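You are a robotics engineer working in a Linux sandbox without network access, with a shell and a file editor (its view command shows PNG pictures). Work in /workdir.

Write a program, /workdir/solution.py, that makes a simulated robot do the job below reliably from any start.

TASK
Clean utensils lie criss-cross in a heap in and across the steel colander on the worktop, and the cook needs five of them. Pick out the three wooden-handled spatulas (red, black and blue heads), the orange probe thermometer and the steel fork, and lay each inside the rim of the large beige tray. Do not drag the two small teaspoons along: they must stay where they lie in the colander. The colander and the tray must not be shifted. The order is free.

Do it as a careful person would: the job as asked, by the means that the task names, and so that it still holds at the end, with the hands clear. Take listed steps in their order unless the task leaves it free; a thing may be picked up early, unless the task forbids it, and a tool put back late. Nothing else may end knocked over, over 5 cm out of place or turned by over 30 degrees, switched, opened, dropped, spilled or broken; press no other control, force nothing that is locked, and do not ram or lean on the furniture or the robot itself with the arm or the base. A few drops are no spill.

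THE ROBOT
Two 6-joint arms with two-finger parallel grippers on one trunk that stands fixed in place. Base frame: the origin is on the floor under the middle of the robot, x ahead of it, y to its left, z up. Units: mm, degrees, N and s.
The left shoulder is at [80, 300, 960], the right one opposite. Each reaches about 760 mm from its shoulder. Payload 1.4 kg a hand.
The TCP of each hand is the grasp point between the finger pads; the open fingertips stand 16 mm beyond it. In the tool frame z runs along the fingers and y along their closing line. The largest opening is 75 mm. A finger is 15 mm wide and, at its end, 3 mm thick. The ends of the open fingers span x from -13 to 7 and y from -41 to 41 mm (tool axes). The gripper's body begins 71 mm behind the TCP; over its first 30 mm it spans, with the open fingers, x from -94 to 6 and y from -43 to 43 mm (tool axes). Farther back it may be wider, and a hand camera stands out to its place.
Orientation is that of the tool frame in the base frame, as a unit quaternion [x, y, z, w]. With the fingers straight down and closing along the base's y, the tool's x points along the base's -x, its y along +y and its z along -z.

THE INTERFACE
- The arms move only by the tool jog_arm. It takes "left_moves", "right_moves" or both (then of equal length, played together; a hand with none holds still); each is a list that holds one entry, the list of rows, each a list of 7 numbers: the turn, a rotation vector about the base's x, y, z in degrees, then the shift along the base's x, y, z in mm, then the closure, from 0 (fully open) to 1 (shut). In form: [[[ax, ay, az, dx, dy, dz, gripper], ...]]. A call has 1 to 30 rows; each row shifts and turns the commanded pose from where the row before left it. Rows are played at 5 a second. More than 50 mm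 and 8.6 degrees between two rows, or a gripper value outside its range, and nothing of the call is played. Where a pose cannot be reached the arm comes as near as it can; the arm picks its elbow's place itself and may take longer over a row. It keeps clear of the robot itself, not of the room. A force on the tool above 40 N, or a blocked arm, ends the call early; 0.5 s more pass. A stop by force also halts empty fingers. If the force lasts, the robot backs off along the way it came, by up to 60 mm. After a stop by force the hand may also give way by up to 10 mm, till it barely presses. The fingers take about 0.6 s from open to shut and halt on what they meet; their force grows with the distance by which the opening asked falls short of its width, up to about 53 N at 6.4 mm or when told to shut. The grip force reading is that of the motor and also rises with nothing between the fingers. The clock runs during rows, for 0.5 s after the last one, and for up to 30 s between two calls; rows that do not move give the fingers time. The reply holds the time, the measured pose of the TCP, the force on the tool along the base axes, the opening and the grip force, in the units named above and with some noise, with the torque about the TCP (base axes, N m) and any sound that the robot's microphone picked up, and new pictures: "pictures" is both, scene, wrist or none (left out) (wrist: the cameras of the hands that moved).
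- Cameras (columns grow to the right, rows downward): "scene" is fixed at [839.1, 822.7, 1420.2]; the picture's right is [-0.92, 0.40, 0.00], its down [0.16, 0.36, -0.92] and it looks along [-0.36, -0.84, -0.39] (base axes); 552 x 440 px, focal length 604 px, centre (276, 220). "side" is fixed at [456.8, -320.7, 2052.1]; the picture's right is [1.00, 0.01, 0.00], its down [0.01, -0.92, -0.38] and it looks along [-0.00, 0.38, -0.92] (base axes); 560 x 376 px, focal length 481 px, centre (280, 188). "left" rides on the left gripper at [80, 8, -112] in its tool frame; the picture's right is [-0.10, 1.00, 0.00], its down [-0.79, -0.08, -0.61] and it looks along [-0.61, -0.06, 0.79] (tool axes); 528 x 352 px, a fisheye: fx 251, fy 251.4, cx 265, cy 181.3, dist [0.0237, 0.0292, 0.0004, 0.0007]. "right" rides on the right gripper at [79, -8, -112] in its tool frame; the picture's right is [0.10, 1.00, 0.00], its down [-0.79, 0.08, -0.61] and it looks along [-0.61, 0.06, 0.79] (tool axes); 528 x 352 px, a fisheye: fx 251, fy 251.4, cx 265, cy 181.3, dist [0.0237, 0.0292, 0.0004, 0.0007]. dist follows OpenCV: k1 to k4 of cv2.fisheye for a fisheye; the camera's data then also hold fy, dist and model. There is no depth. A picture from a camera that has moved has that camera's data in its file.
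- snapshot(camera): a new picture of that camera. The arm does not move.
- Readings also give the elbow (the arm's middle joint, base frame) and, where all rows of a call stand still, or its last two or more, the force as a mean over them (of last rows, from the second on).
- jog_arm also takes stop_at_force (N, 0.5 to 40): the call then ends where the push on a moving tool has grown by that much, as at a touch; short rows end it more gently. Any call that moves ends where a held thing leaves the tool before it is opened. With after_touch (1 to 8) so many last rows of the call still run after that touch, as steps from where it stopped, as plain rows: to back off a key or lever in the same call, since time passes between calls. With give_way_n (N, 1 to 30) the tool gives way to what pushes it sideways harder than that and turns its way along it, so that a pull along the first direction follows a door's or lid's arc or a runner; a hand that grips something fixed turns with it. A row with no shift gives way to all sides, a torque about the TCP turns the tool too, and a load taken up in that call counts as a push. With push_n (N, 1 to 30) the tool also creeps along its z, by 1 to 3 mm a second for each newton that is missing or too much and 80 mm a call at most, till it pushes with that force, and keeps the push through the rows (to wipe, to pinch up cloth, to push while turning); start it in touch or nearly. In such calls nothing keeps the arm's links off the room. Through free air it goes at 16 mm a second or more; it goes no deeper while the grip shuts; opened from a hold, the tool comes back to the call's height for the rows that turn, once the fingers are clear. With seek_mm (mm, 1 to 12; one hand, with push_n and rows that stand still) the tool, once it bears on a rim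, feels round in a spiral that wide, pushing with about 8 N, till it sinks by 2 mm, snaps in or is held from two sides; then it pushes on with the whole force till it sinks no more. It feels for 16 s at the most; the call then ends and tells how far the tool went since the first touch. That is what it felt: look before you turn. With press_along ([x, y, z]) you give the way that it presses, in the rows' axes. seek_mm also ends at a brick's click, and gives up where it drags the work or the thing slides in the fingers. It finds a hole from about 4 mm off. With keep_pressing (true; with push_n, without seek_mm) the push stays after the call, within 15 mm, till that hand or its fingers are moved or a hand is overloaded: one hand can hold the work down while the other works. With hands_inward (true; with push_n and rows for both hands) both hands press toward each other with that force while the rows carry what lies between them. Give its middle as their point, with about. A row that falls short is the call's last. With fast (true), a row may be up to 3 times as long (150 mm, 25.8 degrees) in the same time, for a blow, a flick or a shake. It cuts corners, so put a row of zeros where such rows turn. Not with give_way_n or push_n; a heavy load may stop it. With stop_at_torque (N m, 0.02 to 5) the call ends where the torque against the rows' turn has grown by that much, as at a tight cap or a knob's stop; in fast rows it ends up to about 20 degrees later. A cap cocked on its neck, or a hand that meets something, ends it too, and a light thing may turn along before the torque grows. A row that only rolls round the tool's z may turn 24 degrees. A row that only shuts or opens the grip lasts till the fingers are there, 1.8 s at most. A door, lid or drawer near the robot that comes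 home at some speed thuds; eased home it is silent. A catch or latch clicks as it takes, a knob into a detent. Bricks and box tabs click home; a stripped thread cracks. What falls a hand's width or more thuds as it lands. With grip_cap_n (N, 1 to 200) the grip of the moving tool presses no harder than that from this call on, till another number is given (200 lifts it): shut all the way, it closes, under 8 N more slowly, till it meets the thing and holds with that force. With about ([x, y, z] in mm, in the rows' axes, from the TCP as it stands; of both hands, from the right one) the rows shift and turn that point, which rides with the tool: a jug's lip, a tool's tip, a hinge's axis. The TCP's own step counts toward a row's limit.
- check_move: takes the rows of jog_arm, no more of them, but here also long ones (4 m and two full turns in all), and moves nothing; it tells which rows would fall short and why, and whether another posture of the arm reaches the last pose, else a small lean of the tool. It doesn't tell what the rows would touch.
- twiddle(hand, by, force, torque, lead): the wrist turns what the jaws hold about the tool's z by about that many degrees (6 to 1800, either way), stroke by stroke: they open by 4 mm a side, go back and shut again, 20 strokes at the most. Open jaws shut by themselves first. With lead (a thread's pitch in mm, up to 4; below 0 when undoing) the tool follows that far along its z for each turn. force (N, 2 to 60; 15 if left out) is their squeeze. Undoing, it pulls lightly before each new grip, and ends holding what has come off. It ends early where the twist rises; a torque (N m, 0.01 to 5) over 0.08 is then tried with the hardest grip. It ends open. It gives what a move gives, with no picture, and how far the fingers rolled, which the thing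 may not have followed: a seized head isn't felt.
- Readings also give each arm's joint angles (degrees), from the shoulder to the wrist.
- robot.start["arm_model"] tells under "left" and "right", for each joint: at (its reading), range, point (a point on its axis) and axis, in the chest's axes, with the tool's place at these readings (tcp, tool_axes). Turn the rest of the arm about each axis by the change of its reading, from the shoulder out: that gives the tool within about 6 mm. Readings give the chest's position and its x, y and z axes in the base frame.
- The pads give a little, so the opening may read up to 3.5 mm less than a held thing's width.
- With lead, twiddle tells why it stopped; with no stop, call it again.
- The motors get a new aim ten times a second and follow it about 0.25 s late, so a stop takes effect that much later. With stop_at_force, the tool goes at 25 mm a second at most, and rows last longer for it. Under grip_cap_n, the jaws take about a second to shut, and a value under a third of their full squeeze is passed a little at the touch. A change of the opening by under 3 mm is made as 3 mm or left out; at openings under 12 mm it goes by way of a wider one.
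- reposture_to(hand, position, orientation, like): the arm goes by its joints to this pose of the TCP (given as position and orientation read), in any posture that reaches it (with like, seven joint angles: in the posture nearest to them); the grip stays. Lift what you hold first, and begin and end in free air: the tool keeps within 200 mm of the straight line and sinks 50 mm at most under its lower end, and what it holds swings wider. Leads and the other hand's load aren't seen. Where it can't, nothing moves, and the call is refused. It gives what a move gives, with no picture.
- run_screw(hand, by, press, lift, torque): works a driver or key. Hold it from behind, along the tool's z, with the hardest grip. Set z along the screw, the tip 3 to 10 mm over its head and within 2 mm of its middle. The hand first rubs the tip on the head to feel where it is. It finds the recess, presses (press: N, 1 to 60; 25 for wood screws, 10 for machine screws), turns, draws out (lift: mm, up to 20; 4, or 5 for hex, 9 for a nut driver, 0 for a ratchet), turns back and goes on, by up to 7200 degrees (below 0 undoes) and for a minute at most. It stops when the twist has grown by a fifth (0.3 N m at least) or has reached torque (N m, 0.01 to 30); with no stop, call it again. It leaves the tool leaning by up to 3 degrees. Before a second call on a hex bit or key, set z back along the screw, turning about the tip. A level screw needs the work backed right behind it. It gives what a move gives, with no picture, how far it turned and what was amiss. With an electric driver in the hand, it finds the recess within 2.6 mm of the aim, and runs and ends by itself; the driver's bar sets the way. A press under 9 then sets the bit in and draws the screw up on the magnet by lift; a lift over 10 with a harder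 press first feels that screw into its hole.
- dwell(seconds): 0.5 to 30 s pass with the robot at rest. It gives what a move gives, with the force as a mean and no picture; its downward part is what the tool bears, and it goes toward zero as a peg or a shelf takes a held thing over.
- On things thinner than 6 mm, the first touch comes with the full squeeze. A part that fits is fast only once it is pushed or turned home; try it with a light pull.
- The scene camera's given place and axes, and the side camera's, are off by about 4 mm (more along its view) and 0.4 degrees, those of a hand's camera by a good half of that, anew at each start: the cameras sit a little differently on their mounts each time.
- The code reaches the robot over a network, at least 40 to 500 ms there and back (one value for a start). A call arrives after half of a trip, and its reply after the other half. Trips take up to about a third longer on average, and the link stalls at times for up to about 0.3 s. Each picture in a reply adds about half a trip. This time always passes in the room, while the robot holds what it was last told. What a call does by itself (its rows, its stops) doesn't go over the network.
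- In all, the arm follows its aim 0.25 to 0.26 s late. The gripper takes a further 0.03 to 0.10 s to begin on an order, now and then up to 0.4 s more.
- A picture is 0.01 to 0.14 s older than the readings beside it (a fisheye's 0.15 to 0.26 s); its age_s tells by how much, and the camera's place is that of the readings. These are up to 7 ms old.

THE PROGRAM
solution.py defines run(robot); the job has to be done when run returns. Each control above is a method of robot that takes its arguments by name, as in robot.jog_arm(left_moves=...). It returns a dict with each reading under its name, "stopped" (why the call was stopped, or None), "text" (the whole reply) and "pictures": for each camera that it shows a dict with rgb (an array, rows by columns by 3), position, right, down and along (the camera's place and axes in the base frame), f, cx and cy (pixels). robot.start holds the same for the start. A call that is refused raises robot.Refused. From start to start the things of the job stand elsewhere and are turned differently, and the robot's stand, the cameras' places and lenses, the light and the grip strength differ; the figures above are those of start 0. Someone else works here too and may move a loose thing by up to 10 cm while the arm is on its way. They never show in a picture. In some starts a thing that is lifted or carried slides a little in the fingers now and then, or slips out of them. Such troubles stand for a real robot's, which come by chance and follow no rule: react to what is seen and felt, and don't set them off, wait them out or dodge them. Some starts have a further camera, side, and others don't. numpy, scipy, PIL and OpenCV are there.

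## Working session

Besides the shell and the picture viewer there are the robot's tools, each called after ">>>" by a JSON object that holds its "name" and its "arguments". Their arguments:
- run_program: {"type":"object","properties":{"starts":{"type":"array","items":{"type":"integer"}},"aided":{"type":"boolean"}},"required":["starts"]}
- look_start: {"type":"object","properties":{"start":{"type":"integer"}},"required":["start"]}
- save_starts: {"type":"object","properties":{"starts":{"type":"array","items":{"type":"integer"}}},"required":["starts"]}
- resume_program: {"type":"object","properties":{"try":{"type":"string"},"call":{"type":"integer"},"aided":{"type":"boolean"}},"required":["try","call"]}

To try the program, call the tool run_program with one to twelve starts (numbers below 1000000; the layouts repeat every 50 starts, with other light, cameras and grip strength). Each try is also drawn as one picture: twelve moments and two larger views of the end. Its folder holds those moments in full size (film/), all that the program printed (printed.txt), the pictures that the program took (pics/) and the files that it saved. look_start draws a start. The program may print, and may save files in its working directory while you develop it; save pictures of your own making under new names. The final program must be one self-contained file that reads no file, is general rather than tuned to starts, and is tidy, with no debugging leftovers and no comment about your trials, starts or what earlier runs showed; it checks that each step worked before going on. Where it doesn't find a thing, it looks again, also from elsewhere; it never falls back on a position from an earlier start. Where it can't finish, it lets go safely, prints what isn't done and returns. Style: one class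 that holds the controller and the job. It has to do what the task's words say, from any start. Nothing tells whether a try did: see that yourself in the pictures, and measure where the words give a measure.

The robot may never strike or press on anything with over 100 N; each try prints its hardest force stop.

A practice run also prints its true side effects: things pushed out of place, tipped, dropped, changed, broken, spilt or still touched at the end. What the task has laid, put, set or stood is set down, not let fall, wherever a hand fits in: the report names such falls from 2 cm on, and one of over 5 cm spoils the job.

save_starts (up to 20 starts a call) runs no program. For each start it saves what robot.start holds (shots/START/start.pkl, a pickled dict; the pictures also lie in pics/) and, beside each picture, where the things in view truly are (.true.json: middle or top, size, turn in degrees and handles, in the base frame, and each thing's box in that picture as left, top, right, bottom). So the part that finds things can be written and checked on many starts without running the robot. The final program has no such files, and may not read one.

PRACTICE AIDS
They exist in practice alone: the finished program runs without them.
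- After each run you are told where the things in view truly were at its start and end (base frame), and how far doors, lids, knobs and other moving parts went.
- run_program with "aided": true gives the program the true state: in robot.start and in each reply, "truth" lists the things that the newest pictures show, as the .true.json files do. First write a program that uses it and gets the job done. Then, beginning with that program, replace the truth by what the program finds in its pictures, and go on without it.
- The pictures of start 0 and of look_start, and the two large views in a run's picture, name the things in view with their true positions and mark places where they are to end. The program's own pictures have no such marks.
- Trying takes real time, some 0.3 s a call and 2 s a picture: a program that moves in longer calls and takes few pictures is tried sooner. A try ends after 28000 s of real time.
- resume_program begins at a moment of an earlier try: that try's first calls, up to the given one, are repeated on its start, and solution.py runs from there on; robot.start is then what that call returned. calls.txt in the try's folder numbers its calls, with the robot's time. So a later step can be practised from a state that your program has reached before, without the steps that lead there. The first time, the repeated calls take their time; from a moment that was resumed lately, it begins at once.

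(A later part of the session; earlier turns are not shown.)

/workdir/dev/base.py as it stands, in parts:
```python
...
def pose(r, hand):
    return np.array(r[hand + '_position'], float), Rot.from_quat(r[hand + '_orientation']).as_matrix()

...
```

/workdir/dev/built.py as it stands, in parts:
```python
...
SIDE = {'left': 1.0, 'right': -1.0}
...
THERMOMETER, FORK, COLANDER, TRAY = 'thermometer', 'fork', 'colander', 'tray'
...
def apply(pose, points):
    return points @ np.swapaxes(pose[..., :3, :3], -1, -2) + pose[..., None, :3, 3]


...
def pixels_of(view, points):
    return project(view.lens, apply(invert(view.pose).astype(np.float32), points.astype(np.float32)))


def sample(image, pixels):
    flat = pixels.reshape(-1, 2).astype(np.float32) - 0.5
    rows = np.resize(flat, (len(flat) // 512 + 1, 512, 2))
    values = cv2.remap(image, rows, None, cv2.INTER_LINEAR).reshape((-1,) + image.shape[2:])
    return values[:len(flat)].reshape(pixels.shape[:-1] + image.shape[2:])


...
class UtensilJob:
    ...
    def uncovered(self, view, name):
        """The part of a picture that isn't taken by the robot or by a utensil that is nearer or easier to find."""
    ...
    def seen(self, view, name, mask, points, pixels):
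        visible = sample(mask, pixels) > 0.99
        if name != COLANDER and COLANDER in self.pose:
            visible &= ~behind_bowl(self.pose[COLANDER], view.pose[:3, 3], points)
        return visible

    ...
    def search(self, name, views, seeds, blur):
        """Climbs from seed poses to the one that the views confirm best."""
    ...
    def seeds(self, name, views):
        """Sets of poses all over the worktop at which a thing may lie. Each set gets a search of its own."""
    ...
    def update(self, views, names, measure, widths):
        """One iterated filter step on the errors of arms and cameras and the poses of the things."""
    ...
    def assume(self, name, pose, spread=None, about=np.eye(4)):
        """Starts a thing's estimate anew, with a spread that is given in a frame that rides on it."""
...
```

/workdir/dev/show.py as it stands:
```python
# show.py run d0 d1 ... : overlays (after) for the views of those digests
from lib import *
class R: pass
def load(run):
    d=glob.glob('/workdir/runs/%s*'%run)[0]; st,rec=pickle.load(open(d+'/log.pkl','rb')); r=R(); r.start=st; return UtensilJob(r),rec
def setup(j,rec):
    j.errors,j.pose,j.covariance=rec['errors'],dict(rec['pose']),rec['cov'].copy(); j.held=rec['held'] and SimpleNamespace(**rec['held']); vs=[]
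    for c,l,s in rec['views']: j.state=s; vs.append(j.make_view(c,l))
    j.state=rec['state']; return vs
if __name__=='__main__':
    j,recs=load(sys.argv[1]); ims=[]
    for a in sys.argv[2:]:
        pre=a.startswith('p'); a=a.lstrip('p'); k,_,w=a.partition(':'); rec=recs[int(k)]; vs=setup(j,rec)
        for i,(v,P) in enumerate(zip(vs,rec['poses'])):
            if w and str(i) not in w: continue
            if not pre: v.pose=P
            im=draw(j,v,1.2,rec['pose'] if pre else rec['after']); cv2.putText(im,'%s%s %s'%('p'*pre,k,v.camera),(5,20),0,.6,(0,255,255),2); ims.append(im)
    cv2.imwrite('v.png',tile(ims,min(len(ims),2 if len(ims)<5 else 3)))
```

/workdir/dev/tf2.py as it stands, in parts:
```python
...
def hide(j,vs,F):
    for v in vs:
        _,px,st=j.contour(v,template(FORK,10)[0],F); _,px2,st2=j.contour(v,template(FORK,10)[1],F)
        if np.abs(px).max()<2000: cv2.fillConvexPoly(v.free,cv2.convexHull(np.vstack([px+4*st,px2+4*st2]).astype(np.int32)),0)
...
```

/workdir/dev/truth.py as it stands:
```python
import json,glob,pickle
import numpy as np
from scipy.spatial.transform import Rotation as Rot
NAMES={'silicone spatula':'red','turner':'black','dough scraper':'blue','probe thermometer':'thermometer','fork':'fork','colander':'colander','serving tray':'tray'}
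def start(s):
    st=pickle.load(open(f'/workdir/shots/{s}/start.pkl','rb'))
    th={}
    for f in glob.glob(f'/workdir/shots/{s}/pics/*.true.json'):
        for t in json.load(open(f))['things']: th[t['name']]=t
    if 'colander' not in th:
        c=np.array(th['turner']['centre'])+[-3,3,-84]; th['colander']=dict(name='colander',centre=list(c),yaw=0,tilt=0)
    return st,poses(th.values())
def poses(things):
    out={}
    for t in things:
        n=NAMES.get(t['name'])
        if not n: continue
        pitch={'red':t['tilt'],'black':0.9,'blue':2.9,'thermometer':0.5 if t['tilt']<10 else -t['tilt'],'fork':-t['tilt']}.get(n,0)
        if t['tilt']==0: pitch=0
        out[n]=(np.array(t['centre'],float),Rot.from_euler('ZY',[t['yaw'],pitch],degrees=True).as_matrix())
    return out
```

```bash
cd /workdir/dev; cat src/f_job.py; cat devtail.py mk.py final.py
```

```text
    # The job.

    def park(self, hand):
        self.travel(hand, PARKED)

    def view_from(self, hand, target, reach, before=()):
        self.park(OTHER[hand])
        self.travel(hand, self.vantage(hand, target, reach, before))
        if self.closure[hand] and not self.holds(hand):
            self.set_gap(hand, FULL_GAP)
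        return self.look([hand])

    def nearest_hand(self, point):
        return min(SIDE, key=lambda hand: np.linalg.norm(point - ARM_ROOT[hand]))

    def raise_arms(self):
        """Draws both hands straight up from where they start, tipping the fingers outward, and parks them."""
        for hand in SIDE:
            start, way = self.tool(hand), np.linspace(0, 1, 6)[1:]
            poses = shift(z=way * (WORKTOP + HEAP_HEIGHT - start[2, 3])) @ start @ turn('y', -45 * way)
            self.follow(hand, np.vstack([self.solve(hand, poses)[0], PARKED]), 26)
        return True

    def survey(self):
        """Calibrates both arms on the heap, and finds the colander and what else shows from there."""
        views, heap = self.look(self.fixed), None
        saved = self.errors, self.covariance
        for x, y in ((560, 120), (560, -120), (480, 380), (480, -380), (680, 0)):
            spot = np.array([x, y, WORKTOP + 100]) if heap is None else heap
            for hand in SIDE:
                self.pose = {}
                views += self.view_from(hand, spot, 380, views[len(self.fixed):])
                self.errors, self.covariance = saved[0], saved[1].copy()
                places = self.register(views)
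                spot = heap = np.mean(list(places.values()), 0) if len(places) > 1 else heap
                spot = np.array([x, -y, WORKTOP + 100]) if heap is None else heap
            if heap is not None and len(views) >= len(self.fixed) + 4:
                self.digest(views, [RED, BLUE, BLACK, COLANDER, TRAY])
                if COLANDER in self.pose:
                    return True
        self.errors, self.covariance, self.pose = *saved, {}
        raise RuntimeError('the colander was not found')

    def find_tray(self):
        """Looks for the tray where it was last seen, else on both sides of the colander."""
        spots = [self.pose[TRAY][:3, 3]] if TRAY in self.pose else []
        beside = np.clip(self.pose[COLANDER][1, 3] + np.array([-350, 350, -550, 550]), -500, 500)
        spots += [np.array([520, y, WORKTOP]) for y in beside]
        if not any(self.inspect(spot, 1, [TRAY], 340)[TRAY] for spot in spots):
            raise RuntimeError('the tray was not found')
        return True

    def inspect(self, spot, count, wanted, reach=300):
        hand, views, self.spot = self.nearest_hand(spot), [], spot
        for _ in range(count):
            views += self.view_from(hand, spot, reach, views)
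        return self.digest(views + self.look(self.fixed), wanted)

    def in_tray(self, name):
        if name not in self.pose or TRAY not in self.pose:
            return False
        spheres = moved(invert(self.pose[TRAY]) @ self.pose[name], utensil_spheres(name))
        return (beyond_outline(SHAPES[TRAY][0], spheres) + spheres[:, 3]).max() < -6 and spheres[:, 2].max() < 45

    def burden(self, name):
        """How many utensils lie over this one."""
        rising = moved(shift(z=np.arange(8, 100, 4)) @ self.pose[name], utensil_spheres(name))
        return sum((distance(other, apply(invert(self.pose[other]), rising[..., :3])) < 0).any()
                   for other in UTENSILS if other != name and other in self.pose)

    def take(self, name, plan):
        """Closes a hand on a utensil, with two looks on the way in. The fork is too thin to show from there."""
        hand, planned = plan.hand, self.pose[name]
        self.set_gap(hand, opening(plan.width))
        self.travel(hand, self.solve(hand, self.eased(hand, backed_off(planned @ plan.entry, APPROACH)))[0])
        for ways in ((APPROACH,), (32, 21)):
            for way in ways:
                self.glide(hand, backed_off(self.pose[name] @ plan.entry, way))
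            seen = self.digest(self.look([hand] + self.fixed))
            lost = not self.held and seen[COLANDER if name == FORK else name] is False
            if lost or separation(self.pose[name], planned) > 15:
                raise RuntimeError('the %s is not where it was' % name)
        legs = [backed_off(self.pose[name] @ plan.entry, way) for way in (12, 5, 0)]
        self.settle(hand, legs, np.geomspace(1.5, 5, 10))
        self.set_gap(hand, 0)
        if self.gap(hand) < EMPTY_GAP:
            raise RuntimeError('the fingers missed the %s' % name)
        self.held = SimpleNamespace(hand=hand, name=name, hold=plan.hold, width=plan.width)

    def pick(self, name):
        plan = self.plan_pick(name)
        if plan is None:
            raise RuntimeError('no grasp reaches the %s' % name)
        self.park(OTHER[plan.hand])
        self.take(name, plan)
        self.glide(plan.hand, shift(z=LIFT) @ self.tool(plan.hand), pace=5)
        self.loosen([other for other in UTENSILS if other in self.pose and not self.in_tray(other)], 4)
        self.check_hold()

    def check_hold(self):
        """Finds out how the utensil sits in the fingers. A narrow gap means that it has rolled onto its edge."""
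        held, gap = self.held, self.gap(self.held.hand)
        if gap < EMPTY_GAP:
            raise RuntimeError('the %s has slipped out' % held.name)
        if gap < min(2 * SHAPES[held.name][0].z1 + 3, 0.6 * held.width):
            held.hold = turn('x', np.copysign(90, roll_of(held.hold)) - roll_of(held.hold)) @ held.hold
        held.width = gap + 1
        return self.digest(self.look([held.hand] + self.fixed), [held.name, TRAY])

    def let_go(self, hand, width):
        self.set_gap(hand, release_gap(width))
        self.glide(hand, backed_off(self.tool(hand), APPROACH))

    def hand_over(self, plan):
        giver = self.held
        self.park(plan.hand)
        self.travel(giver.hand, plan.meeting)
        self.check_hold()
        self.take(giver.name, plan)
        self.let_go(giver.hand, giver.width + 9)
        self.park(giver.hand)
        self.check_hold()

    def lay(self, place):
        """Lowers the held utensil till its lower end meets the floor, swings it down about that end, and lets go."""
        held = self.held
        holds = held.hold @ pivoted(np.linspace(0, place.pivot, 2 + abs(place.pivot) // 8))
        tips = apply(invert(holds), place.tip[None])[:, 0]
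        poses = place.pose @ frame(tips[-1] - tips)
        self.settle(held.hand, shift(z=(22, 13)) @ poses[0], (6, 8, 10, 14))
        if place.pivot:
            self.glide(held.hand, shift(z=8) @ poses[0])
            self.set_gap(held.hand, 0, LIGHT)
            self.follow(held.hand, self.solve(held.hand, shift(z=9) @ poses)[0], 8)
            held.hold = holds[-1]
        self.settle(held.hand, shift(z=(6, 1.5)) @ place.pose, (5, 6, 8, 10, 14))
        self.held = None
        self.assume(held.name, place.slot @ shift(z=-SHAPES[held.name][0].z0), np.r_[6, 4, 2, 0.05, 0.02, 0.04])
        self.let_go(held.hand, held.width)

    def deliver(self):
        """Brings the held utensil over the tray, by way of the other hand if that is better, and lays it down."""
        swaps, looked = 0, False
        for _ in range(8):
            held = self.held
            place = self.placement(held.hand, held.name, held.width, held.hold[None], np.zeros(1))
            if swaps < 2 and (place is None or place.cost > HANDOVER_COST + 3):
                swap = self.plan_handover(held.hand, held.name, held.hold, held.width)
                if swap and (place is None or swap.cost < place.cost - 2 * looked):
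                    self.hand_over(swap)
                    swaps, looked = swaps + 1, False
                    continue
            if place is None:
                continue
            hover = self.solve(held.hand, place.hover)[0]
            near = looked and np.abs((hover - self.joints(held.hand)) * JOINT_WEIGHTS).max() < 20
            self.park(OTHER[held.hand])
            self.travel(held.hand, hover)
            if near:
                return self.lay(place)
            looked = self.check_hold()[TRAY] is not False
            if not looked:
                self.find_tray()
        self.set_aside()

    def set_aside(self):
        """Puts the held utensil down as well as it goes, so that it can be taken anew."""
        held = self.held
        self.travel(held.hand, self.refuge())
        self.held = None
        self.assume(held.name, self.tool(held.hand) @ invert(held.hold))
        self.let_go(held.hand, held.width)

    def choose(self):
        """The utensil to go for next: a spatula that is unaccounted for, else one that nothing lies on."""
        def rank(name):
            hidden = 0.5 if name in (THERMOMETER, FORK) else -1
            return (self.burden(name) if name in self.pose else hidden) + self.failures[name] // 3, UTENSILS.index(name)
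        return min(self.left_over(), key=rank)

    def find(self, name):
        """Takes a fresh look at a utensil: where it was last known, else in and round the colander and the tray."""
        colander, tray = self.pose[COLANDER][:3, 3] - [0, 0, 40], self.pose[TRAY][:3, 3]
        spots = [colander, tray, (colander + tray) / 2]
        spots += [colander + offset for offset in ((0, 200, -80), (-180, 0, -80), (180, 0, -80))]
        if name in self.pose and np.linalg.norm(self.pose[name][:3, 3] - colander) > BOWL_RADIUS:
            spots.insert(0, self.pose[name][:3, 3])
        count = {THERMOMETER: 2, FORK: 3}.get(name, 1 if name in self.pose and not self.failures[name] else 2)
        for spot in spots:
            if name == THERMOMETER:
                self.pose.pop(name, None)
            wanted = set(UTENSILS[:4] + (name, COLANDER, TRAY))
            if self.inspect(spot, count, wanted, 230 if name == FORK else 280)[name]:
                return
            count = max(count, 2)
        self.pose.pop(name, None)
        raise RuntimeError('the %s was not found' % name)

    def recover(self):
        """Gets the hands clear after a step that did not work, keeping hold of what they still carry."""
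        if self.held and self.gap(self.held.hand) < EMPTY_GAP:
            below = self.tool(self.held.hand) @ invert(self.held.hold)
            below[2, 3] = WORKTOP + 20
            self.assume(self.held.name, below)
            self.held = None
        for hand in SIDE:
            if self.holds(hand):
                self.set_gap(hand, 0)
                continue
            if self.closure[hand] == 1:
                self.set_gap(hand, opening(self.gap(hand)))
            if self.room(hand, self.joints(hand)) < MARGIN - 5:
                self.glide(hand, backed_off(self.tool(hand), APPROACH / 1.5))

    def left_over(self):
        return [name for name in UTENSILS if not self.in_tray(name)]

    def step(self):
        """Moves one more utensil, or looks over the tray once all seem to be there. Tells whether they are."""
        if not self.held:
            if not self.left_over():
                seen = self.inspect(self.pose[TRAY][:3, 3], 2, SHAPES)
                for name in UTENSILS:
                    if seen[name] is False:
                        self.find(name)
                return not self.left_over()
            self.target = self.choose()
            self.find(self.target)
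            if self.in_tray(self.target) or self.choose() != self.target:
                return False
            self.pick(self.target)
        self.deliver()
        if not self.inspect(self.pose[TRAY][:3, 3], 1, [self.target, TRAY])[self.target]:
            self.find(self.target)
        return False

    def withdraw(self):
        """Lets go of what is still held and parks both arms."""
        if self.held:
            self.set_aside()
        for hand in SIDE:
            self.park(hand)
        return True

    def persist(self, action, attempts):
        """Repeats an action till it reports success, getting the hands clear after each setback."""
        clear = True
        for _ in range(attempts):
            try:
                if not clear:
                    clear = True
                    self.recover()
                if action():
                    return True
            except Exception as setback:
                print('Setback:', setback)
                clear = False
                if self.target:
                    self.failures[self.target] += 1
        return False

    def work(self):
        if all(self.persist(action, 3) for action in (self.raise_arms, self.survey, self.find_tray)):
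            self.persist(self.step, ATTEMPTS)
        self.persist(self.withdraw, 4)
        if self.left_over():
            print('Not on the tray:', ', '.join(self.left_over()))
        else:
            print('All five utensils lie on the tray.')


import pickle, time, traceback
_N={'silicone spatula':RED,'turner':BLACK,'dough scraper':BLUE,'probe thermometer':THERMOMETER,'fork':FORK,'colander':COLANDER,'serving tray':TRAY}
np.set_printoptions(precision=1,suppress=True,linewidth=220)
def _hd(h):
    z=h[:3,2]; return 'u%.0f lean%.0f roll%.0f skew%.0f off%s'%(h[0,3]+PAD_DEPTH*z[0],np.degrees(np.arcsin(z[0])),np.degrees(np.arcsin(h[2,1])),np.degrees(np.arcsin(h[0,1])),(h[:3,3]+PAD_DEPTH*z)[1:])
class Dev(UtensilJob):
    def __init__(s,robot):
        s.f=open('log.txt','w'); s.rec=[]; s.moves=[]; s.t0=time.time(); s.truth={}; s.ncall=0
        outer=s
        class R:
            start=robot.start
            def __getattr__(r,k):
                if k=='Refused': return robot.Refused
                def call(**a):
                    x=getattr(robot,k)(**a); outer.ncall+=1
                    for t in x.get('truth') or []: outer.truth[_N.get(t['name'],t['name'])]=t
                    return x
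                return call
        super().__init__(R())
        if NOSIDE: s.fixed=['scene']
    def L(s,*a): print('[%d %.0f]'%(s.ncall,time.time()-s.t0),*a,file=s.f,flush=True)
    def jog(s,hand,steps,**o):
        try: super().jog(hand,steps,**o)
        finally:
            t=s.state['text']; F=np.array(s.state[hand+'_contact_force'])
            if s.state['stopped'] or 'short' in t or 'sound' in t or np.linalg.norm(F)>17: s.L('  JOG',hand,s.state['stopped'],F,[l for l in t.split('\n') if not l.startswith(('left_','right_','chest','time'))][:4])
    def persist(s,action,n):
        def spy():
            try: return action()
            except Exception as t: s.L('TROUBLE',s.target,str(t)[:150] if isinstance(t,RuntimeError) else traceback.format_exc()); raise
        return super().persist(spy,n)
    def set_aside(s): s.L('SET ASIDE'); super().set_aside()
    def follow(s,hand,corners,pace):
        q=s.joints(hand)
        try: super().follow(hand,corners,pace)
        finally: s.moves.append((s.ncall,hand,q,np.array(corners)[-1],s.joints(hand),pace,s.state['stopped'],'short' in s.state['text'],bool(s.held)))
    def set_gap(s,hand,gap,*a):
        super().set_gap(hand,gap,*a); s.L('  gap',hand,gap,'->',s.gap(hand),s.state[hand+'_gripper_force'])
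    def settle(s,hand,pose,*a,**k):
        n=s.ncall
        try: super().settle(hand,pose,*a,**k)
        finally: m=twist_between(s.tool(hand),s.eased(hand,pose[-1])); s.L('  settle',s.ncall-n,m[:3],np.degrees(m[3:]),'F',s.state[hand+'_contact_force'])
    def find_slip(s,v,e):
        c=super().find_slip(v,e); t=twist_between(np.eye(4),c); s.txt+=' pre'+s.terr()+(' SLIP%s'%np.r_[t[:3],np.degrees(t[3:])].round() if np.abs(t*[1,1,1,30,60,60]).max()>4 else ''); return c
    def locate(s,name,views,expected,wanted):
        old=s.judge(name,views,expected[name]) if name in expected else None; before=s.pose.get(name)
        r=super().locate(name,views,expected,wanted); now=s.pose.get(name)
        s.txt+=' %s%s%s%s'%(name[:3],'%.2f/%.1f'%(old.quality,old.shown) if old else '','' if now is before or s.held and s.held.name==name else ('LOST' if now is None else '>NEW%.2f(%s)'%(s.judge(name,views,now).quality,'' if before is None else round(np.linalg.norm((now-before)[:3,3]) if name==COLANDER else separation(now,before)))),'' if r else ('?' if r is None else '!!'))
        return r
    def digest(s,views,wanted=()):
        s.txt=''; rec=dict(call=s.ncall,views=[(v.camera,v.lens,v.state) for v in views],wanted=list(wanted),errors=s.errors,pose=dict(s.pose),cov=s.covariance.copy(),held=s.held and dict(vars(s.held)),state=s.nopic(),truth=dict(s.truth))
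        r=super().digest(views,wanted); rec.update(post=dict(errors=s.errors,pose=dict(s.pose),covariance=s.covariance.copy(),held=s.held and SimpleNamespace(**vars(s.held)),closure=dict(s.closure),lead=dict(s.lead),target=s.target,failures=dict(s.failures),spot=s.spot),after=dict(s.pose),poses=[v.pose for v in views]); s.rec.append(rec)
        s.L('D%d'%(len(s.rec)-1),''.join(v.camera[0] for v in views),s.txt,s.terr(),'| '+_hd(s.held.hold) if s.held else '')
        return r
    def terr(s):
        n=s.target; t=s.truth.get(n)
        if not t or n not in s.pose or COLANDER not in s.truth or s.in_tray(n): return ''
        P=s.pose[n]; off=s.pose[COLANDER][:3,3]-[0,0,62]-s.truth[COLANDER]['centre']; d=P[:3,:3].T@(P[:3,3]-off-t['centre'])
        return '{%.0f %.0f %.0f y%.0f t%.0f/%.0f}'%(*d,(np.degrees(np.arctan2(P[1,0],P[0,0]))-t['yaw']+180)%360-180,np.degrees(np.arccos(P[2,2])),t['tilt'])
    def nopic(s): return {k:v for k,v in s.state.items() if k not in('pictures','text','truth')}
    def make_view(s,c,p):
        v=super().make_view(c,p); v.state=s.nopic(); return v
    def take(s,name,plan):
        s.L('TAKE',name,plan.hand,'w',plan.width,'cost %.1f'%plan.cost,_hd(plan.entry),'' if plan.meeting is None else (s.pose[name]-s.pose[TRAY])[:3,3].round()); super().take(name,plan)
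    def lay(s,p):
        sl=invert(s.pose[TRAY])@p.slot; s.L('LAY cost %.1f piv %d'%(p.cost,p.pivot),'h%.0f'%((invert(p.slot)@p.pose@invert(s.held.hold@pivoted(p.pivot)))[2,3]+SHAPES[s.held.name][0].z0),sl[:3,3],'%.0f'%np.degrees(np.arctan2(sl[1,0],sl[0,0]))); super().lay(p)
def run(robot):
    if RESUME:
        import base64
        S=pickle.loads(base64.b64decode(RESUME)); robot.start['pictures']=S.pop('pictures'); st=dict(robot.start); robot.start.update(S.pop('state'))
    j=Dev(robot)
    try:
        if RESUME:
            vars(j).update(S); j.state=robot.dwell(seconds=.5); j.raise_arms=lambda:True; experiment(j)
        else: j.work()
        if EXTRA:
            keep=j.pose.pop(FORK,None); j.inspect(j.pose[COLANDER][:3,3]-[0,0,40],3,[FORK],230)
            if keep is not None: j.pose[FORK]=keep
    except Exception: j.L(traceback.format_exc()); print(traceback.format_exc()[-80:])
    j.L('END',{n:(p[:3,3].round(),j.in_tray(n) if n in UTENSILS else '') for n,p in j.pose.items()})
    pickle.dump((robot.start,j.rec),open('log.pkl','wb')); pickle.dump(j.moves,open('moves.pkl','wb'))
# mk.py [run digest exp.py]
from lib import *
import base64
R=''; X='def experiment(j): j.work()\n'
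if len(sys.argv)>1:
    st,recs=pickle.load(open(glob.glob('/workdir/runs/%s*/log.pkl'%sys.argv[1])[0],'rb')); k=int(sys.argv[2]); r=recs[k]
    S=r.get('post') or dict(errors=recs[k+1]['errors'],pose=r['after'],covariance=r['cov'],held=r['held'] and SimpleNamespace(**r['held']))
    if 'post' not in r and r['held']: S.update(closure={h:float(h==r['held']['hand']) for h in SIDE},target=r['held']['name'])
    S['pictures']={c:{k:v for k,v in p.items() if k!='rgb'} for c,p in st['pictures'].items()}; S['state']={k:v for k,v in st.items() if 'joint' in k}
    R=base64.b64encode(pickle.dumps(S)).decode(); print('resume at call',r['call'])
    if len(sys.argv)>3: X=open(sys.argv[3]).read()
open('/workdir/solution.py','w').write(SRC+'\nRESUME=%r\nEXTRA=False\nNOSIDE=%r\n'%(R,bool(__import__('os').environ.get('NOSIDE')))+X+open('/workdir/dev/devtail.py').read())
from lib import SRC
open('/workdir/solution.py','w').write(SRC.rstrip('\n')+'\n\n\ndef run(robot):\n    UtensilJob(robot).work()\n')
```

```bash
cd /workdir/dev; cat tf.py tf2.py tth.py; cat /workdir/runs/020_start336/log.txt | tail -80; ls /workdir/runs | tail -30
```

```text
from show import *
# fork search scores: true (bowl, tray) and false
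for run in sys.argv[1:]:
    j,recs=load(run); out=[]; last=recs[-1]['after']
    for k,rec in enumerate(recs):
        cams=''.join(v[0][0] for v in rec['views']); n=len(cams.rstrip('s'))
        if k<2 or n<2 or rec['held']: continue
        vs=setup(j,rec); j.spot=rec['post']['spot']; j.pose=dict(rec['after']); F=j.pose.pop(FORK,None)
        for v,P in zip(vs,rec['poses']): v.pose=P
        bowl=np.linalg.norm((j.spot-j.pose[COLANDER][:3,3])[:2])<58
        if bowl and FORK not in rec['wanted']: continue
        m=j.search(FORK,vs,j.seeds(FORK,vs)[0],8)
        out.append('%d%s %s s%.2f q%.2f/%.1f %s'%(k,cams,'bowl' if bowl else 'flat',*m[1:],'' if F is None else 'e%.0f'%err(m.pose,F)))
        if not bowl and F is not None and k==len(recs)-1:
            for v in vs:
                _,px,st=j.contour(v,template(FORK,10)[0],F); _,px2,st2=j.contour(v,template(FORK,10)[1],F)
                if np.abs(px).max()<2000: cv2.fillConvexPoly(v.free,cv2.convexHull(np.vstack([px+4*st,px2+4*st2]).astype(np.int32)),0)
            m=j.search(FORK,vs,j.seeds(FORK,vs)[0],8); out.append('masked s%.2f q%.2f/%.1f'%m[1:])
    print(run[4:],' | '.join(out[:9]),flush=True)
from show import *
# cache flat fork cases: (run,k,true pose or None)
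def cases(runs):
    for run in runs:
        j,recs=load(run)
        for k,rec in enumerate(recs):
            n=len(''.join(v[0][0] for v in rec['views']).rstrip('s'))
            if k<2 or n<2 or rec['held'] or np.linalg.norm((rec['post']['spot']-rec['after'][COLANDER][:3,3])[:2])<58: continue
            if '336' in run and k>47: continue
            vs=setup(j,rec); j.spot=rec['post']['spot']; j.pose=dict(rec['after']); F=j.pose.pop(FORK,None)
            for v,P in zip(vs,rec['poses']): v.pose=P
            yield run,k,j,vs,(None if '336' in run else F)
def hide(j,vs,F):
    for v in vs:
        _,px,st=j.contour(v,template(FORK,10)[0],F); _,px2,st2=j.contour(v,template(FORK,10)[1],F)
        if np.abs(px).max()<2000: cv2.fillConvexPoly(v.free,cv2.convexHull(np.vstack([px+4*st,px2+4*st2]).astype(np.int32)),0)
def crop(j,v,P,txt):
    im=draw(j,v,2,{FORK:P},1); c=(2*pixels_of(v,P[None,:3,3])[0]).astype(int); im=cv2.copyMakeBorder(im,200,200,200,200,0); c=np.clip(c,0,[im.shape[1]-400,im.shape[0]-400])
    im=im[c[1]+20:c[1]+380,c[0]+20:c[0]+380].copy(); cv2.putText(im,txt,(5,20),0,.6,(0,255,255),2); return im
if __name__=='__main__':
    ims=[]
    for run,k,j,vs,F in cases(['020_start336','020_start304','020_start340','018_start300']):
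        if k in (43,45,47): continue
        if F is not None and '304' not in run: ims.append(crop(j,vs[0],F,'true '+run[-3:]))
        if F is not None: hide(j,vs,F)
        m=j.search(FORK,vs,j.seeds(FORK,vs)[0],8); ims.append(crop(j,vs[0],m.pose,'%s %d s%.2f'%(run[-3:],k,m.score)))
    cv2.imwrite('v.png',tile(ims,5))
from show import *
# thermometer search repeated on chosen digests
for a in sys.argv[1:]:
    run,ks=a.split(':'); j,recs=load(run)
    for k in map(int,ks.split(',')):
        rec=recs[k]; out=[]
        for s in range(4):
            vs=setup(j,rec); j.rng=np.random.default_rng(s); j.spot=rec['post']['spot']; j.pose.pop(THERMOMETER,None); seen=j.digest(vs,[THERMOMETER])
            if THERMOMETER not in j.pose: out.append('none'); continue
            P=invert(j.pose[COLANDER])@j.pose[THERMOMETER]; r=j.judge(THERMOMETER,vs,j.pose[THERMOMETER])
            out.append('%s h%.0f p%.0f r%.0f q%.2f s%.2f'%((P@shift(-56))[:3,3].round().astype(int),np.degrees(np.arctan2(P[1,0],P[0,0])),np.degrees(np.arcsin(P[2,0])),np.degrees(np.arctan2(P[2,1],P[2,2])),r.quality,r.score))
        print(run,k,' | '.join(out),flush=True)
        cv2.imwrite('v.png',tile([draw(j,v,1.2,j.pose) for v in vs],3))
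[234 895]   settle 3 [-0.8 -0.1 -0.2] [-0.   0.2  0.1] F [2.0, -0.2, 2.5]
[235 898]   gap right 0 -> 17.2 56.6
[236 903]   gap left 26.2 -> 26.2 0.1
[243 938] D27 rss  col0.61/2.7 tra0.81/2.1 red0.76/2.3 pre blu0.63/2.1 bla0.81/2.7 the0.65/2.5  | u-42 lean30 roll1 skew-0 off[ 0.3 -0.2]
[248 951] D28 rss  col0.61/2.6 tra0.74/1.9 red0.68/1.3 pre blu0.69/2.0 bla0.80/2.8 the0.70/2.2  | u-43 lean30 roll1 skew-0 off[ 0.3 -0.1]
[248 951] LAY cost 1.7 piv 0 h8 [0. 0. 0.] -0
[250 959]   settle 2 [ 0.1  0.4 -1.3] [-0.1  0.2 -0.1] F [3.5, 0.9, 0.2]
[252 965]   settle 2 [-0.2  0.4 -0.6] [0.1 0.2 0. ] F [0.0, -0.6, 1.2]
[253 969]   gap right 25.2 -> 25.3 0.1
[256 985]   gap right 75.0 -> 75.0 0.1
[261 993] D29 rss  col0.73/2.6 tra0.80/2.0 red0.76/2.0 blu0.73/2.6 bla0.82/2.9 the0.66/2.8  
[265 1019]   gap left 75.0 -> 75.0 0.0
[274 1049] D30 llss  col0.73/2.9 tra0.80/1.8 red0.71/2.3 blu0.62/2.5 bla0.79/2.4 the>NEW0.89()  
[274 1051] TAKE thermometer left w 33 cost 8.1 u-42 lean72 roll-3 skew0 off[-0.1 -1.2] 
[275 1061]   gap left 53 -> 52.9 0.0
[281 1078] D31 lss  col0.62/2.4 tra0.82/1.1 red0.74/1.6 blu0.66/1.6 bla0.72/1.5 the0.59/1.5  
[287 1089] D32 lss  col0.49/2.4 tra0.85/1.2 red0.74/1.6 blu0.66/1.6 bla0.73/1.5 the0.67/1.1  
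[296 1109]   settle 9 [ 0.7 -0.9 -2. ] [ 0.  -0.  -0.1] F [-0.7, -0.4, 0.5]
[297 1112]   gap left 0 -> 33.6 55.8
[302 1126] D33 lss  col0.51/2.4 tra0.86/1.2 red0.71/1.6 blu0.69/1.6 bla0.74/1.5 pre the0.58/0.8  | u-42 lean72 roll-3 skew-0 off[-0.4 -1. ]
[308 1159] D34 lss  col0.67/2.8 tra0.74/1.8 red0.74/2.2 blu0.70/2.7 bla0.81/2.7 pre the0.51/0.7  | u-42 lean73 roll-3 skew-0 off[-0.7 -0.8]
[308 1159] LAY cost 4.5 piv 24 h12 [-28. -40.   0.] -0
[310 1170]   settle 2 [ 0.3 -0.3 -1.3] [ 0.2  0.  -0.4] F [4.3, -5.3, 2.2]
[312 1176]   gap left 0 -> 34.0 8.7
[315 1190]   settle 2 [ 0.4 -0.1  0.1] [-0.2 -0.1 -0.1] F [0.1, 0.7, 1.3]
[316 1193]   gap left 41.4 -> 41.9 0.2
[325 1230] D35 rss  col0.73/1.9 tra0.79/2.1 red0.71/2.4 blu0.76/2.9 bla0.82/2.8 the0.72/1.9  
[328 1253]   gap left 75.0 -> 75.0 0.1
[341 1305] D36 lllss  col0.73/3.5 tra0.80/1.8 red0.65/2.0 blu0.60/2.8 bla0.76/2.5 the0.61/0.9 for>NEW0.78()  
[341 1309] TAKE fork left w 24 cost 24.7 u41 lean-75 roll8 skew6 off[-0.3 -0.5] 
[342 1321]   gap left 44 -> 43.9 0.0
[348 1339] D37 lss  col0.69/2.0 tra0.79/1.9 red0.67/1.7 blu0.64/2.3 bla0.75/2.1 the0.60/0.9 for-1.15/0.0?  
[354 1350] D38 lss  col0.64/1.9 tra0.80/1.8 red0.67/1.7 blu0.64/2.3 bla0.71/2.1 the0.64/0.8 for-1.14/0.0?  
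[360 1367]   settle 6 [-1.1  0.2 -1.5] [ 0.   0.6 -0. ] F [4.1, -0.2, 0.9]
[361 1371]   gap left 0 -> 23.0 56.3
[366 1385] D39 lss  col0.64/2.0 tra0.81/1.8 red0.68/1.7 blu0.64/2.3 bla0.71/2.2 the0.63/0.9 pre for0.40/0.2?  | u41 lean-77 roll8 skew-0 off[-0.1 -0.5]
[367 1397]   JOG left stopped in row 5 (left hand): the held thing left the tool; the commanded pose is now the measured one [-0.1 -1.1 -0.7] ["left joints allow a turn about the tool's z of: [100.0, -140.0]", 'stopped in row 5 (left hand): the held thing left the tool; the commanded pose is now the measured one']
[367 1397] TROUBLE fork the left arm was stopped: stopped in row 5 (left hand): the held thing left the tool; the commanded pose is now the measured one
[368 1399]   gap left 20.0 -> 20.0 0.1
[371 1415]   gap left 75.0 -> 75.0 0.0
[384 1465] D40 lllss  col0.74/3.5 tra0.81/1.9 red0.67/2.0 blu0.61/2.6 bla0.78/2.4 the0.62/0.9 for-0.14/0.7!!  
[399 1522] D41 rrrss  col0.68/2.4 tra0.72/3.0 red0.80/2.6 blu0.83/4.2 bla0.85/4.2 the0.89/3.0 for-0.17/0.6!!  
[412 1566] D42 lllss  col0.73/1.9 tra0.77/2.8 red0.81/2.7 blu0.73/3.4 bla0.87/3.6 the0.71/1.0 for0.01/0.8!!  
[426 1623] D43 lllss  col0.65/1.6 tra0.84/1.1 red0.70/1.0 blu0.70/1.4 bla0.76/1.7 the0.65/0.8 for-0.09/0.4?  
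[438 1657] D44 lllss  col0.71/2.4 tra0.68/2.7 red0.74/2.7 blu0.62/3.6 bla0.79/3.2 the0.67/1.0 for0.05/0.6!!  
[452 1712] D45 lllss  col0.74/3.1 tra0.76/1.7 red0.66/1.7 blu0.63/2.0 bla0.76/1.9 the0.64/0.9 for-0.01/0.9>NEW0.83(382)  
[452 1712] TROUBLE fork no grasp reaches the fork
[464 1749] D46 lllss  col0.67/2.6 tra0.82/1.3 red0.68/1.4 blu0.65/1.9 bla0.76/1.9 the0.67/0.9 for0.55/3.0  
[464 1749] TROUBLE fork no grasp reaches the fork
[478 1805] D47 lllss  col0.72/2.0 tra0.84/1.1 red0.69/1.4 blu0.65/1.9 bla0.76/1.9 the0.67/0.9 for0.65/2.6  
[478 1806] TROUBLE fork no grasp reaches the fork
[491 1841] D48 lllss  col0.72/2.6 tra0.81/1.2 red0.69/1.4 blu0.65/1.9 bla0.76/1.9 the0.69/0.9 for0.72/2.7  
[491 1841] TROUBLE fork no grasp reaches the fork
[504 1882] D49 lllss  col0.69/2.6 tra0.77/1.4 red0.65/1.3 blu0.62/1.1 bla0.75/1.0 the0.63/0.9 for0.54/3.0>NEW0.68(53)  
[504 1882] TROUBLE fork no grasp reaches the fork
[517 1927] D50 lllss  col0.75/2.5 tra0.73/1.5 red0.66/1.5 blu0.57/1.8 bla0.66/1.2 the0.61/0.9 for0.41/2.4>NEW0.56(20)  
[517 1927] TROUBLE fork no grasp reaches the fork
[531 1985] D51 lllss  col0.65/2.3 tra0.83/1.6 red0.68/1.5 blu0.64/1.9 bla0.76/1.9 the0.67/0.9 for0.60/3.1  
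[531 1985] TROUBLE fork no grasp reaches the fork
[544 2031] D52 lllss  col0.69/3.1 tra0.69/1.6 red0.68/1.5 blu0.60/1.9 bla0.64/1.7 the0.60/0.9 for0.56/3.2  
[544 2031] TROUBLE fork no grasp reaches the fork
[557 2083] D53 lllss  col0.66/2.5 tra0.81/1.2 red0.68/1.2 blu0.65/1.9 bla0.76/1.9 the0.66/0.9 for0.54/2.5  
[557 2083] TROUBLE fork no grasp reaches the fork
[570 2135] D54 lllss  col0.66/2.6 tra0.81/1.1 red0.70/1.4 blu0.65/1.9 bla0.76/1.9 the0.67/0.9 for0.57/3.2  
[570 2135] TROUBLE fork no grasp reaches the fork
[585 2191] D55 lllss  col0.63/2.0 tra0.83/1.0 red0.70/0.9 blu0.60/1.2 bla0.74/1.6 the0.63/0.9 for0.44/2.1>NEW0.71(25)  
[585 2191] TROUBLE fork no grasp reaches the fork
[599 2246] D56 lllss  col0.68/2.7 tra0.70/1.5 red0.67/1.5 blu0.50/1.8 bla0.70/1.1 the0.59/1.0 for0.46/3.2>NEW0.65(41)  
[599 2247] TROUBLE fork no grasp reaches the fork
[612 2293] D57 lllss  col0.65/2.3 tra0.84/1.1 red0.70/0.9 blu0.65/1.9 bla0.76/1.9 the0.65/0.9 for0.65/2.5  
[612 2294] TROUBLE fork no grasp reaches the fork
[626 2347] D58 lllss  col0.64/2.7 tra0.82/1.2 red0.70/1.4 blu0.65/1.9 bla0.76/1.9 the0.65/0.9 for0.60/2.5  
[626 2347] TROUBLE fork no grasp reaches the fork
[641 2406] D59 lllss  col0.65/2.6 tra0.84/1.1 red0.69/1.2 blu0.64/1.8 bla0.76/1.9 the0.65/0.9 for0.51/2.3>NEW0.68(18)  
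[641 2406] TROUBLE fork no grasp reaches the fork
[654 2449] D60 lllss  col0.60/2.3 tra0.82/1.4 red0.70/1.5 blu0.65/1.9 bla0.76/1.9 the0.67/0.9 for0.55/2.2  
[654 2449] TROUBLE fork no grasp reaches the fork
[668 2504] D61 lllss  col0.66/2.2 tra0.84/1.1 red0.71/1.0 blu0.64/1.8 bla0.76/1.9 the0.66/0.8 for0.33/2.8>NEW0.58(46)  
[668 2504] TROUBLE fork no grasp reaches the fork
[669 2516] END {'red spatula': (array([ 508., -220.,  916.]), np.True_), 'blue spatula': (array([ 508., -139.,  914.]), np.True_), 'black spatula': (array([507., -63., 913.]), np.True_), 'colander': (array([ 694.,  211., 1046.]), ''), 'tray': (array([ 507., -139.,  908.]), ''), 'thermometer': (array([ 479., -185.,  918.]), np.True_), 'fork': (array([962., 327., 940.]), np.False_)}
016_start147
016_start73
016_start95
016_start98
017_start290
018_start300
018_start301
018_start302
018_start303
018_start305
018_start306
018_start307
018_start309
019_start311
019_start320
019_start322
019_start324
019_start327
019_start332
019_start345
019_start347
020_start304
020_start319
020_start330
020_start336
020_start339
020_start340
020_start344
020_start346
021_start336
```

```bash
cd /workdir/dev; cat lib.py show.py; ls /workdir/runs | wc -l; grep -l EXTRA=True /workdir/runs/*/*.py 2>/dev/null | head; ls /workdir/runs/020_start336; for r in /workdir/runs/0{08,09,10,11,12,13,14,15,16,17}*; do echo -n "$(basename $r) "; grep -E '^\[.*\] D[0-9]+' $r/log.txt 2>/dev/null| tail -1 | cut -c1-150; done
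```

```text
import sys,time,pickle,glob,os; sys.path.insert(0,'/workdir/dev')
import truth
SRC=''.join(open(f).read() for f in sorted(glob.glob('/workdir/dev/src/*.py')))
open('/workdir/dev/built.py','w').write(SRC)
from built import *
np.set_printoptions(precision=2,suppress=True,linewidth=200)
NM={'red':RED,'blue':BLUE,'black':BLACK,'thermometer':THERMOMETER,'fork':FORK,'colander':COLANDER,'tray':TRAY}
def world(o):
    P={NM[k]:frame(p,R) for k,(p,R) in o.items()}
    if COLANDER in P: P[COLANDER]=P[COLANDER]@shift(z=62)
    if TRAY in P: P[TRAY]=P[TRAY]@shift(z=-11)
    return P
def err(a,b,name=None):
    if name==COLANDER: return np.linalg.norm(a[:3,3]-b[:3,3])
    e=np.array([[-120.,0,0],[120,0,0]]); d=np.linalg.norm(apply(a,e)-apply(b,e),axis=1).max()
    return min(d,np.linalg.norm(apply(a,e)-apply(b,-e),axis=1).max()) if name==TRAY else d
def draw(j,v,z=1.5,poses=None,dots=1):
    im=cv2.resize((255*(v.lens['rgb'][...,::-1]/255)**.75*(.6+.4*v.free[...,None])).astype(np.uint8),None,fx=z,fy=z,interpolation=cv2.INTER_CUBIC)
    for n,P in (j.pose if poses is None else poses).items():
        for part in template(n,7):
            W,px,_=j.contour(v,part,P)
            for u in px[np.abs(px).max(1)<3000]: cv2.circle(im,tuple(np.round((u*z-.5)*8).astype(int)),6*dots,(0,255,0) if n!=FORK else (255,0,255),-1,cv2.LINE_AA,3)
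    return im
def tile(ims,nc):
    h=max(i.shape[0] for i in ims); w=max(i.shape[1] for i in ims)
    ims=[cv2.copyMakeBorder(i,0,h-i.shape[0],0,w-i.shape[1],0) for i in ims]; ims+=[ims[0]*0]*(-len(ims)%nc)
    return np.vstack([np.hstack(ims[i:i+nc]) for i in range(0,len(ims),nc)])
# show.py run d0 d1 ... : overlays (after) for the views of those digests
from lib import *
class R: pass
def load(run):
    d=glob.glob('/workdir/runs/%s*'%run)[0]; st,rec=pickle.load(open(d+'/log.pkl','rb')); r=R(); r.start=st; return UtensilJob(r),rec
def setup(j,rec):
    j.errors,j.pose,j.covariance=rec['errors'],dict(rec['pose']),rec['cov'].copy(); j.held=rec['held'] and SimpleNamespace(**rec['held']); vs=[]
    for c,l,s in rec['views']: j.state=s; vs.append(j.make_view(c,l))
    j.state=rec['state']; return vs
if __name__=='__main__':
    j,recs=load(sys.argv[1]); ims=[]
    for a in sys.argv[2:]:
        pre=a.startswith('p'); a=a.lstrip('p'); k,_,w=a.partition(':'); rec=recs[int(k)]; vs=setup(j,rec)
        for i,(v,P) in enumerate(zip(vs,rec['poses'])):
            if w and str(i) not in w: continue
            if not pre: v.pose=P
            im=draw(j,v,1.2,rec['pose'] if pre else rec['after']); cv2.putText(im,'%s%s %s'%('p'*pre,k,v.camera),(5,20),0,.6,(0,255,255),2); ims.append(im)
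    cv2.imwrite('v.png',tile(ims,min(len(ims),2 if len(ims)<5 else 3)))
62
/workdir/runs/008_start14/solution.py
/workdir/runs/008_start19/solution.py
/workdir/runs/008_start36/solution.py
/workdir/runs/008_start4/solution.py
/workdir/runs/008_start40/solution.py
/workdir/runs/008_start8/solution.py
calls.txt
film
film.png
log.pkl
log.txt
moves.pkl
pics
printed.txt
solution.py
008_start14 [338 1263] D35 lllss  red0.63/2.8 blu0.59/2.4 bla0.68/3.0 the0.51/2.6 for>NEW0.82() col0.76/3.2 tra0.66/3.1 {-1 0 -1 y-1 t30/29} 
008_start19 [410 1238] D44 rrrss  red0.78/2.0 blu0.70/1.9 bla0.72/2.7 the0.81/2.0 for>NEW0.67() col0.70/3.6 tra0.67/2.1 {-4 0 -2 y0 t37/30} 
008_start36 [442 1707] D46 lllss  red0.69/2.2 blu0.63/2.4 bla0.71/2.2 the0.69/1.2 for!! col0.77/3.6 tra0.70/2.1  
008_start4 [310 1097] D32 lllss  red0.56/1.5 blu0.59/1.5 bla0.75/2.4 the0.81/1.2 for>NEW0.77() col0.79/3.2 tra0.49/2.0 {-2 0 1 y0 t31/29} 
008_start40 [262 1068] D28 lllss  red0.71/3.0 blu0.63/3.2 bla0.76/2.9 the-0.01/3.2!! for>NEW0.78() col0.63/3.5 tra0.63/2.8 {-71 24 102 y123 t5/139} | u41 lean18 r
008_start8 [370 1371] D40 lllss  red0.70/2.3 blu0.70/2.4 bla0.70/2.7 the0.79/1.3 for!! col0.74/3.2 tra0.62/2.8  
009_start36 010_start8 011_start19 012_start54 [376 1136] D40 rrss  col0.68/2.5 tra0.67/2.4 red0.81/2.4 blu0.82/3.1 bla0.84/3.4 the0.93/2.9 for0.63/2.5  
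012_start61 [489 1932] D55 rrss  col0.68/3.0 tra0.69/2.3 red0.79/3.4 blu0.64/2.2 bla0.74/2.9 the0.47/1.7>NEW0.80(17) for0.58/1.8  
012_start64 [540 1838] D57 rrss  col0.65/2.7 tra0.65/2.4 red0.75/2.4 blu0.77/3.1 bla0.83/2.6 the0.95/2.3 for0.65/2.1  
012_start69 [324 991] D34 rrss  col0.70/2.0 tra0.65/2.9 red0.91/3.5 blu0.42/3.7 bla0.86/3.0 the0.93/3.5 for0.64/2.4  
012_start86 [508 1888] D54 rrss  col0.68/1.8 tra0.71/2.7 red0.79/3.1 blu0.83/3.5 bla0.81/2.8 the0.88/2.3 for0.43/2.3>NEW0.65(19)  
012_start90 [368 1174] D39 rrss  col0.44/1.9>NEW0.75(16) tra0.79/3.0 red0.89/3.8 blu0.85/3.2 bla0.86/3.6 the0.90/3.2 for0.39/2.7>NEW0.62(12)  
013_start140 013_start72 014_start190 015_start240 016_start111 [404 1488] D43 rrss  col0.74/1.8 tra0.67/2.5 red0.85/2.8 blu0.83/3.3 bla0.84/2.9 the0.91/2.1 for0.84/2.3  
016_start114 [384 1507] D40 rrss  col0.78/1.8 tra0.68/2.3 red0.78/3.1 blu0.71/3.2 bla0.81/3.0 the0.97/2.9 for0.69/2.1  
016_start119 [506 2005] D54 rrss  col0.66/2.5 tra0.74/3.1 red0.83/3.3 blu0.82/3.7 bla0.83/3.9 the0.93/3.4 for0.73/2.5  
016_start136 [409 1400] D44 rrss  col0.75/2.0 tra0.75/2.6 red0.75/2.9 blu0.72/3.4 bla0.83/4.0 the0.90/2.8 for0.73/2.5  
016_start147 [351 1339] D36 rrss  col0.72/1.6 tra0.65/2.7 red0.78/2.6 blu0.78/3.3 bla0.83/3.8 the0.90/2.2 for0.72/2.4  
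016_start73 [341 1212] D35 rrss  col0.73/1.7 tra0.71/2.7 red0.71/2.8 blu0.71/3.0 bla0.86/2.8 the0.97/2.0 for0.53/1.6>NEW0.76(13)  
016_start95 [381 1539] D37 rrss  col0.77/1.8 tra0.66/2.5 red0.84/2.8 blu0.84/3.7 bla0.87/3.4 the0.97/3.0 for0.72/2.6  
016_start98 [341 1226] D34 rrss  col0.78/1.8 tra0.76/2.3 red0.79/2.8 blu0.76/3.1 bla0.87/2.9 the0.96/2.8 for0.80/2.2  
017_start290 
```

```bash
cd /workdir/dev; cat > tf3.py <<'EOF'
from tf2 import *
# dataset of fork matches: rectified patches per hand view
X,Y=np.meshgrid(np.arange(-110,121.),np.arange(-24,25.)); PT=np.c_[X.ravel(),Y.ravel(),0*X.ravel()]
def patches(j,vs,P):
    out=[]
    for v in vs:
        if v.camera not in SIDE: continue
        W=apply(P,PT).astype(np.float32); px=pixels_of(v,W); m=j.uncovered(v,FORK)
        out.append((sample(v.image,px).reshape(X.shape+(3,)),j.seen(v,FORK,m,W,px).reshape(X.shape),np.linalg.norm(P[:3,3]-v.pose[:3,3])))
    return out
def refine(j,vs,P):
    keep=j.errors,dict(j.pose),j.covariance.copy(),[v.pose for v in vs]
    j.assume(FORK,P); j.update(vs,[FORK],j.measure,(4,3,2.2,1.6,1.2,1,1)); Q=j.pose[FORK]
    j.errors,j.pose,j.covariance=keep[:3]
    for v,p in zip(vs,keep[3]): v.pose=p
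    return Q
D=[]
for run in sys.argv[2:]:
    j,recs=load(run)
    for k,rec in enumerate(recs):
        n=len(''.join(v[0][0] for v in rec['views']).rstrip('s'))
        if k<2 or n<2 or rec['held']: continue
        if '020_start336' in run and k>47: continue
        spot=rec['post']['spot']; bowl=np.linalg.norm((spot-rec['after'][COLANDER][:3,3])[:2])<58
        if FORK not in rec['wanted']: continue
        vs=setup(j,rec); j.spot=spot; j.pose=dict(rec['after']); j.errors=rec['post']['errors']; j.covariance=rec['post']['covariance'].copy(); F=j.pose.pop(FORK,None)
        for v,P in zip(vs,rec['poses']): v.pose=P
        if '020_start336' in run and k>40: F=None
        m=j.search(FORK,vs,j.seeds(FORK,vs)[0],8)
        true=F is not None and err(m.pose,F)<15
        D.append((run,k,bowl,true,m[1:],patches(j,vs,m.pose)))
        print(run,k,bowl,true,np.array(m[1:]),'' if F is None else round(err(m.pose,F)),flush=True)
        if true:
            hide(j,vs,m.pose); m=j.search(FORK,vs,j.seeds(FORK,vs)[0],8); D.append((run,k,bowl,False,m[1:],patches(j,vs,m.pose)))
pickle.dump(D,open(sys.argv[1],'wb'))
EOF
R=($(cd /workdir/runs; ls -d 018* 019* 020* 016*)); n=${#R[@]}
(OMP_NUM_THREADS=1 python tf3.py fa.pkl ${R[@]:0:16} > o1.txt 2>&1 &); sleep 2; time OMP_NUM_THREADS=1 python tf3.py fb.pkl ${R[@]:16} > o2.txt 2>&1; sleep 5; cat o1.txt o2.txt
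```

```text
016_start111 33 True True [1.6  0.76 3.41] 2
016_start111 43 False True [1.39 0.9  2.21] 3
016_start114 30 True True [1.57 0.81 3.04] 3
016_start114 40 False False [1.04 0.77 2.1 ] 16
016_start119 37 True True [1.31 0.73 2.96] 8
016_start119 40 True True [1.51 0.75 3.3 ] 2
016_start119 54 False True [1.45 0.8  2.82] 10
016_start136 34 True True [1.39 0.83 2.56] 7
016_start136 44 False True [1.28 0.81 2.38] 10
016_start147 26 True True [1.85 0.92 2.91] 2
016_start147 36 False True [1.35 0.82 2.51] 11
016_start73 29 True True [1.63 0.8  3.2 ] 3
016_start73 35 False False [1.05 0.95 1.49] 240
Traceback (most recent call last):
  File "/workdir/dev/tf3.py", line 24, in <module>
    spot=rec['post']['spot']; bowl=np.linalg.norm((spot-rec['after'][COLANDER][:3,3])[:2])<58
                                                   ~~~~^~~~~~~~~~~~~~~~~~~~~~~~~~~~~
TypeError: unsupported operand type(s) for -: 'NoneType' and 'float'
019_start311 36 True True [1.25 0.86 2.13] 3
019_start311 46 False True [1.1  0.95 1.56] 4
019_start320 30 True True [1.03 0.73 2.36] 2
019_start320 40 False True [1.25 0.83 2.25] 6
019_start322 26 True True [1.2  0.78 2.42] 4
019_start322 32 False True [0.96 0.82 1.75] 3
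019_start324 32 True True [0.96 0.75 2.02] 7
019_start324 42 False True [0.85 0.86 1.38] 5
019_start327 31 True True [1.12 0.73 2.54] 7
019_start327 35 True True [1.86 0.96 2.73] 3
019_start327 45 False True [1.06 0.77 2.17] 4
019_start332 35 True True [1.16 0.73 2.61] 4
019_start332 38 True True [0.74 0.61 2.38] 12
019_start332 48 False True [0.76 0.68 1.85] 3
019_start345 26 True True [1.12 0.77 2.34] 3
019_start345 32 False False [0.79 0.78 1.52] 18
019_start347 34 True True [1.12 0.75 2.42] 7
019_start347 44 False True [1.19 0.85 2.04] 5
020_start304 27 True True [1.45 0.75 3.18] 4
020_start304 37 False True [1.43 0.79 2.78] 3
020_start319 38 True True [1.75 0.85 3.09] 1
020_start319 52 False False [1.07 0.75 2.25] 245
020_start330 30 True True [0.86 0.62 2.54] 7
020_start330 40 False True [1.27 0.91 1.96] 7
020_start336 36 True True [1.15 0.76 2.45] 7
020_start336 40 True False [0.98 0.67 2.67] 106
020_start336 41 False False [0.87 0.62 2.58] 
020_start336 42 False False [1.24 0.75 2.68] 
020_start336 43 False False [0.56 0.54 2.22] 
020_start336 44 False False [0.79 0.57 2.78] 
020_start336 45 False False [0.86 0.74 1.89] 
020_start336 46 False False [1.03 0.64 3.  ] 
020_start336 47 False False [0.74 0.59 2.49] 
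020_start339 27 True True [1.07 0.63 3.2 ] 4
020_start339 37 False False [1.51 0.84 2.68] 22
020_start340 30 True True [1.24 0.72 2.89] 3
020_start340 39 False False [0.85 0.62 2.53] 276
020_start344 26 True True [1.68 0.83 3.13] 1
020_start344 36 False True [1.3  0.78 2.61] 10
020_start346 26 True True [1.58 0.77 3.27] 3
020_start346 36 False True [1.36 0.89 2.21] 2
real	2m23.441s
user	2m15.511s
sys	0m2.503s
```

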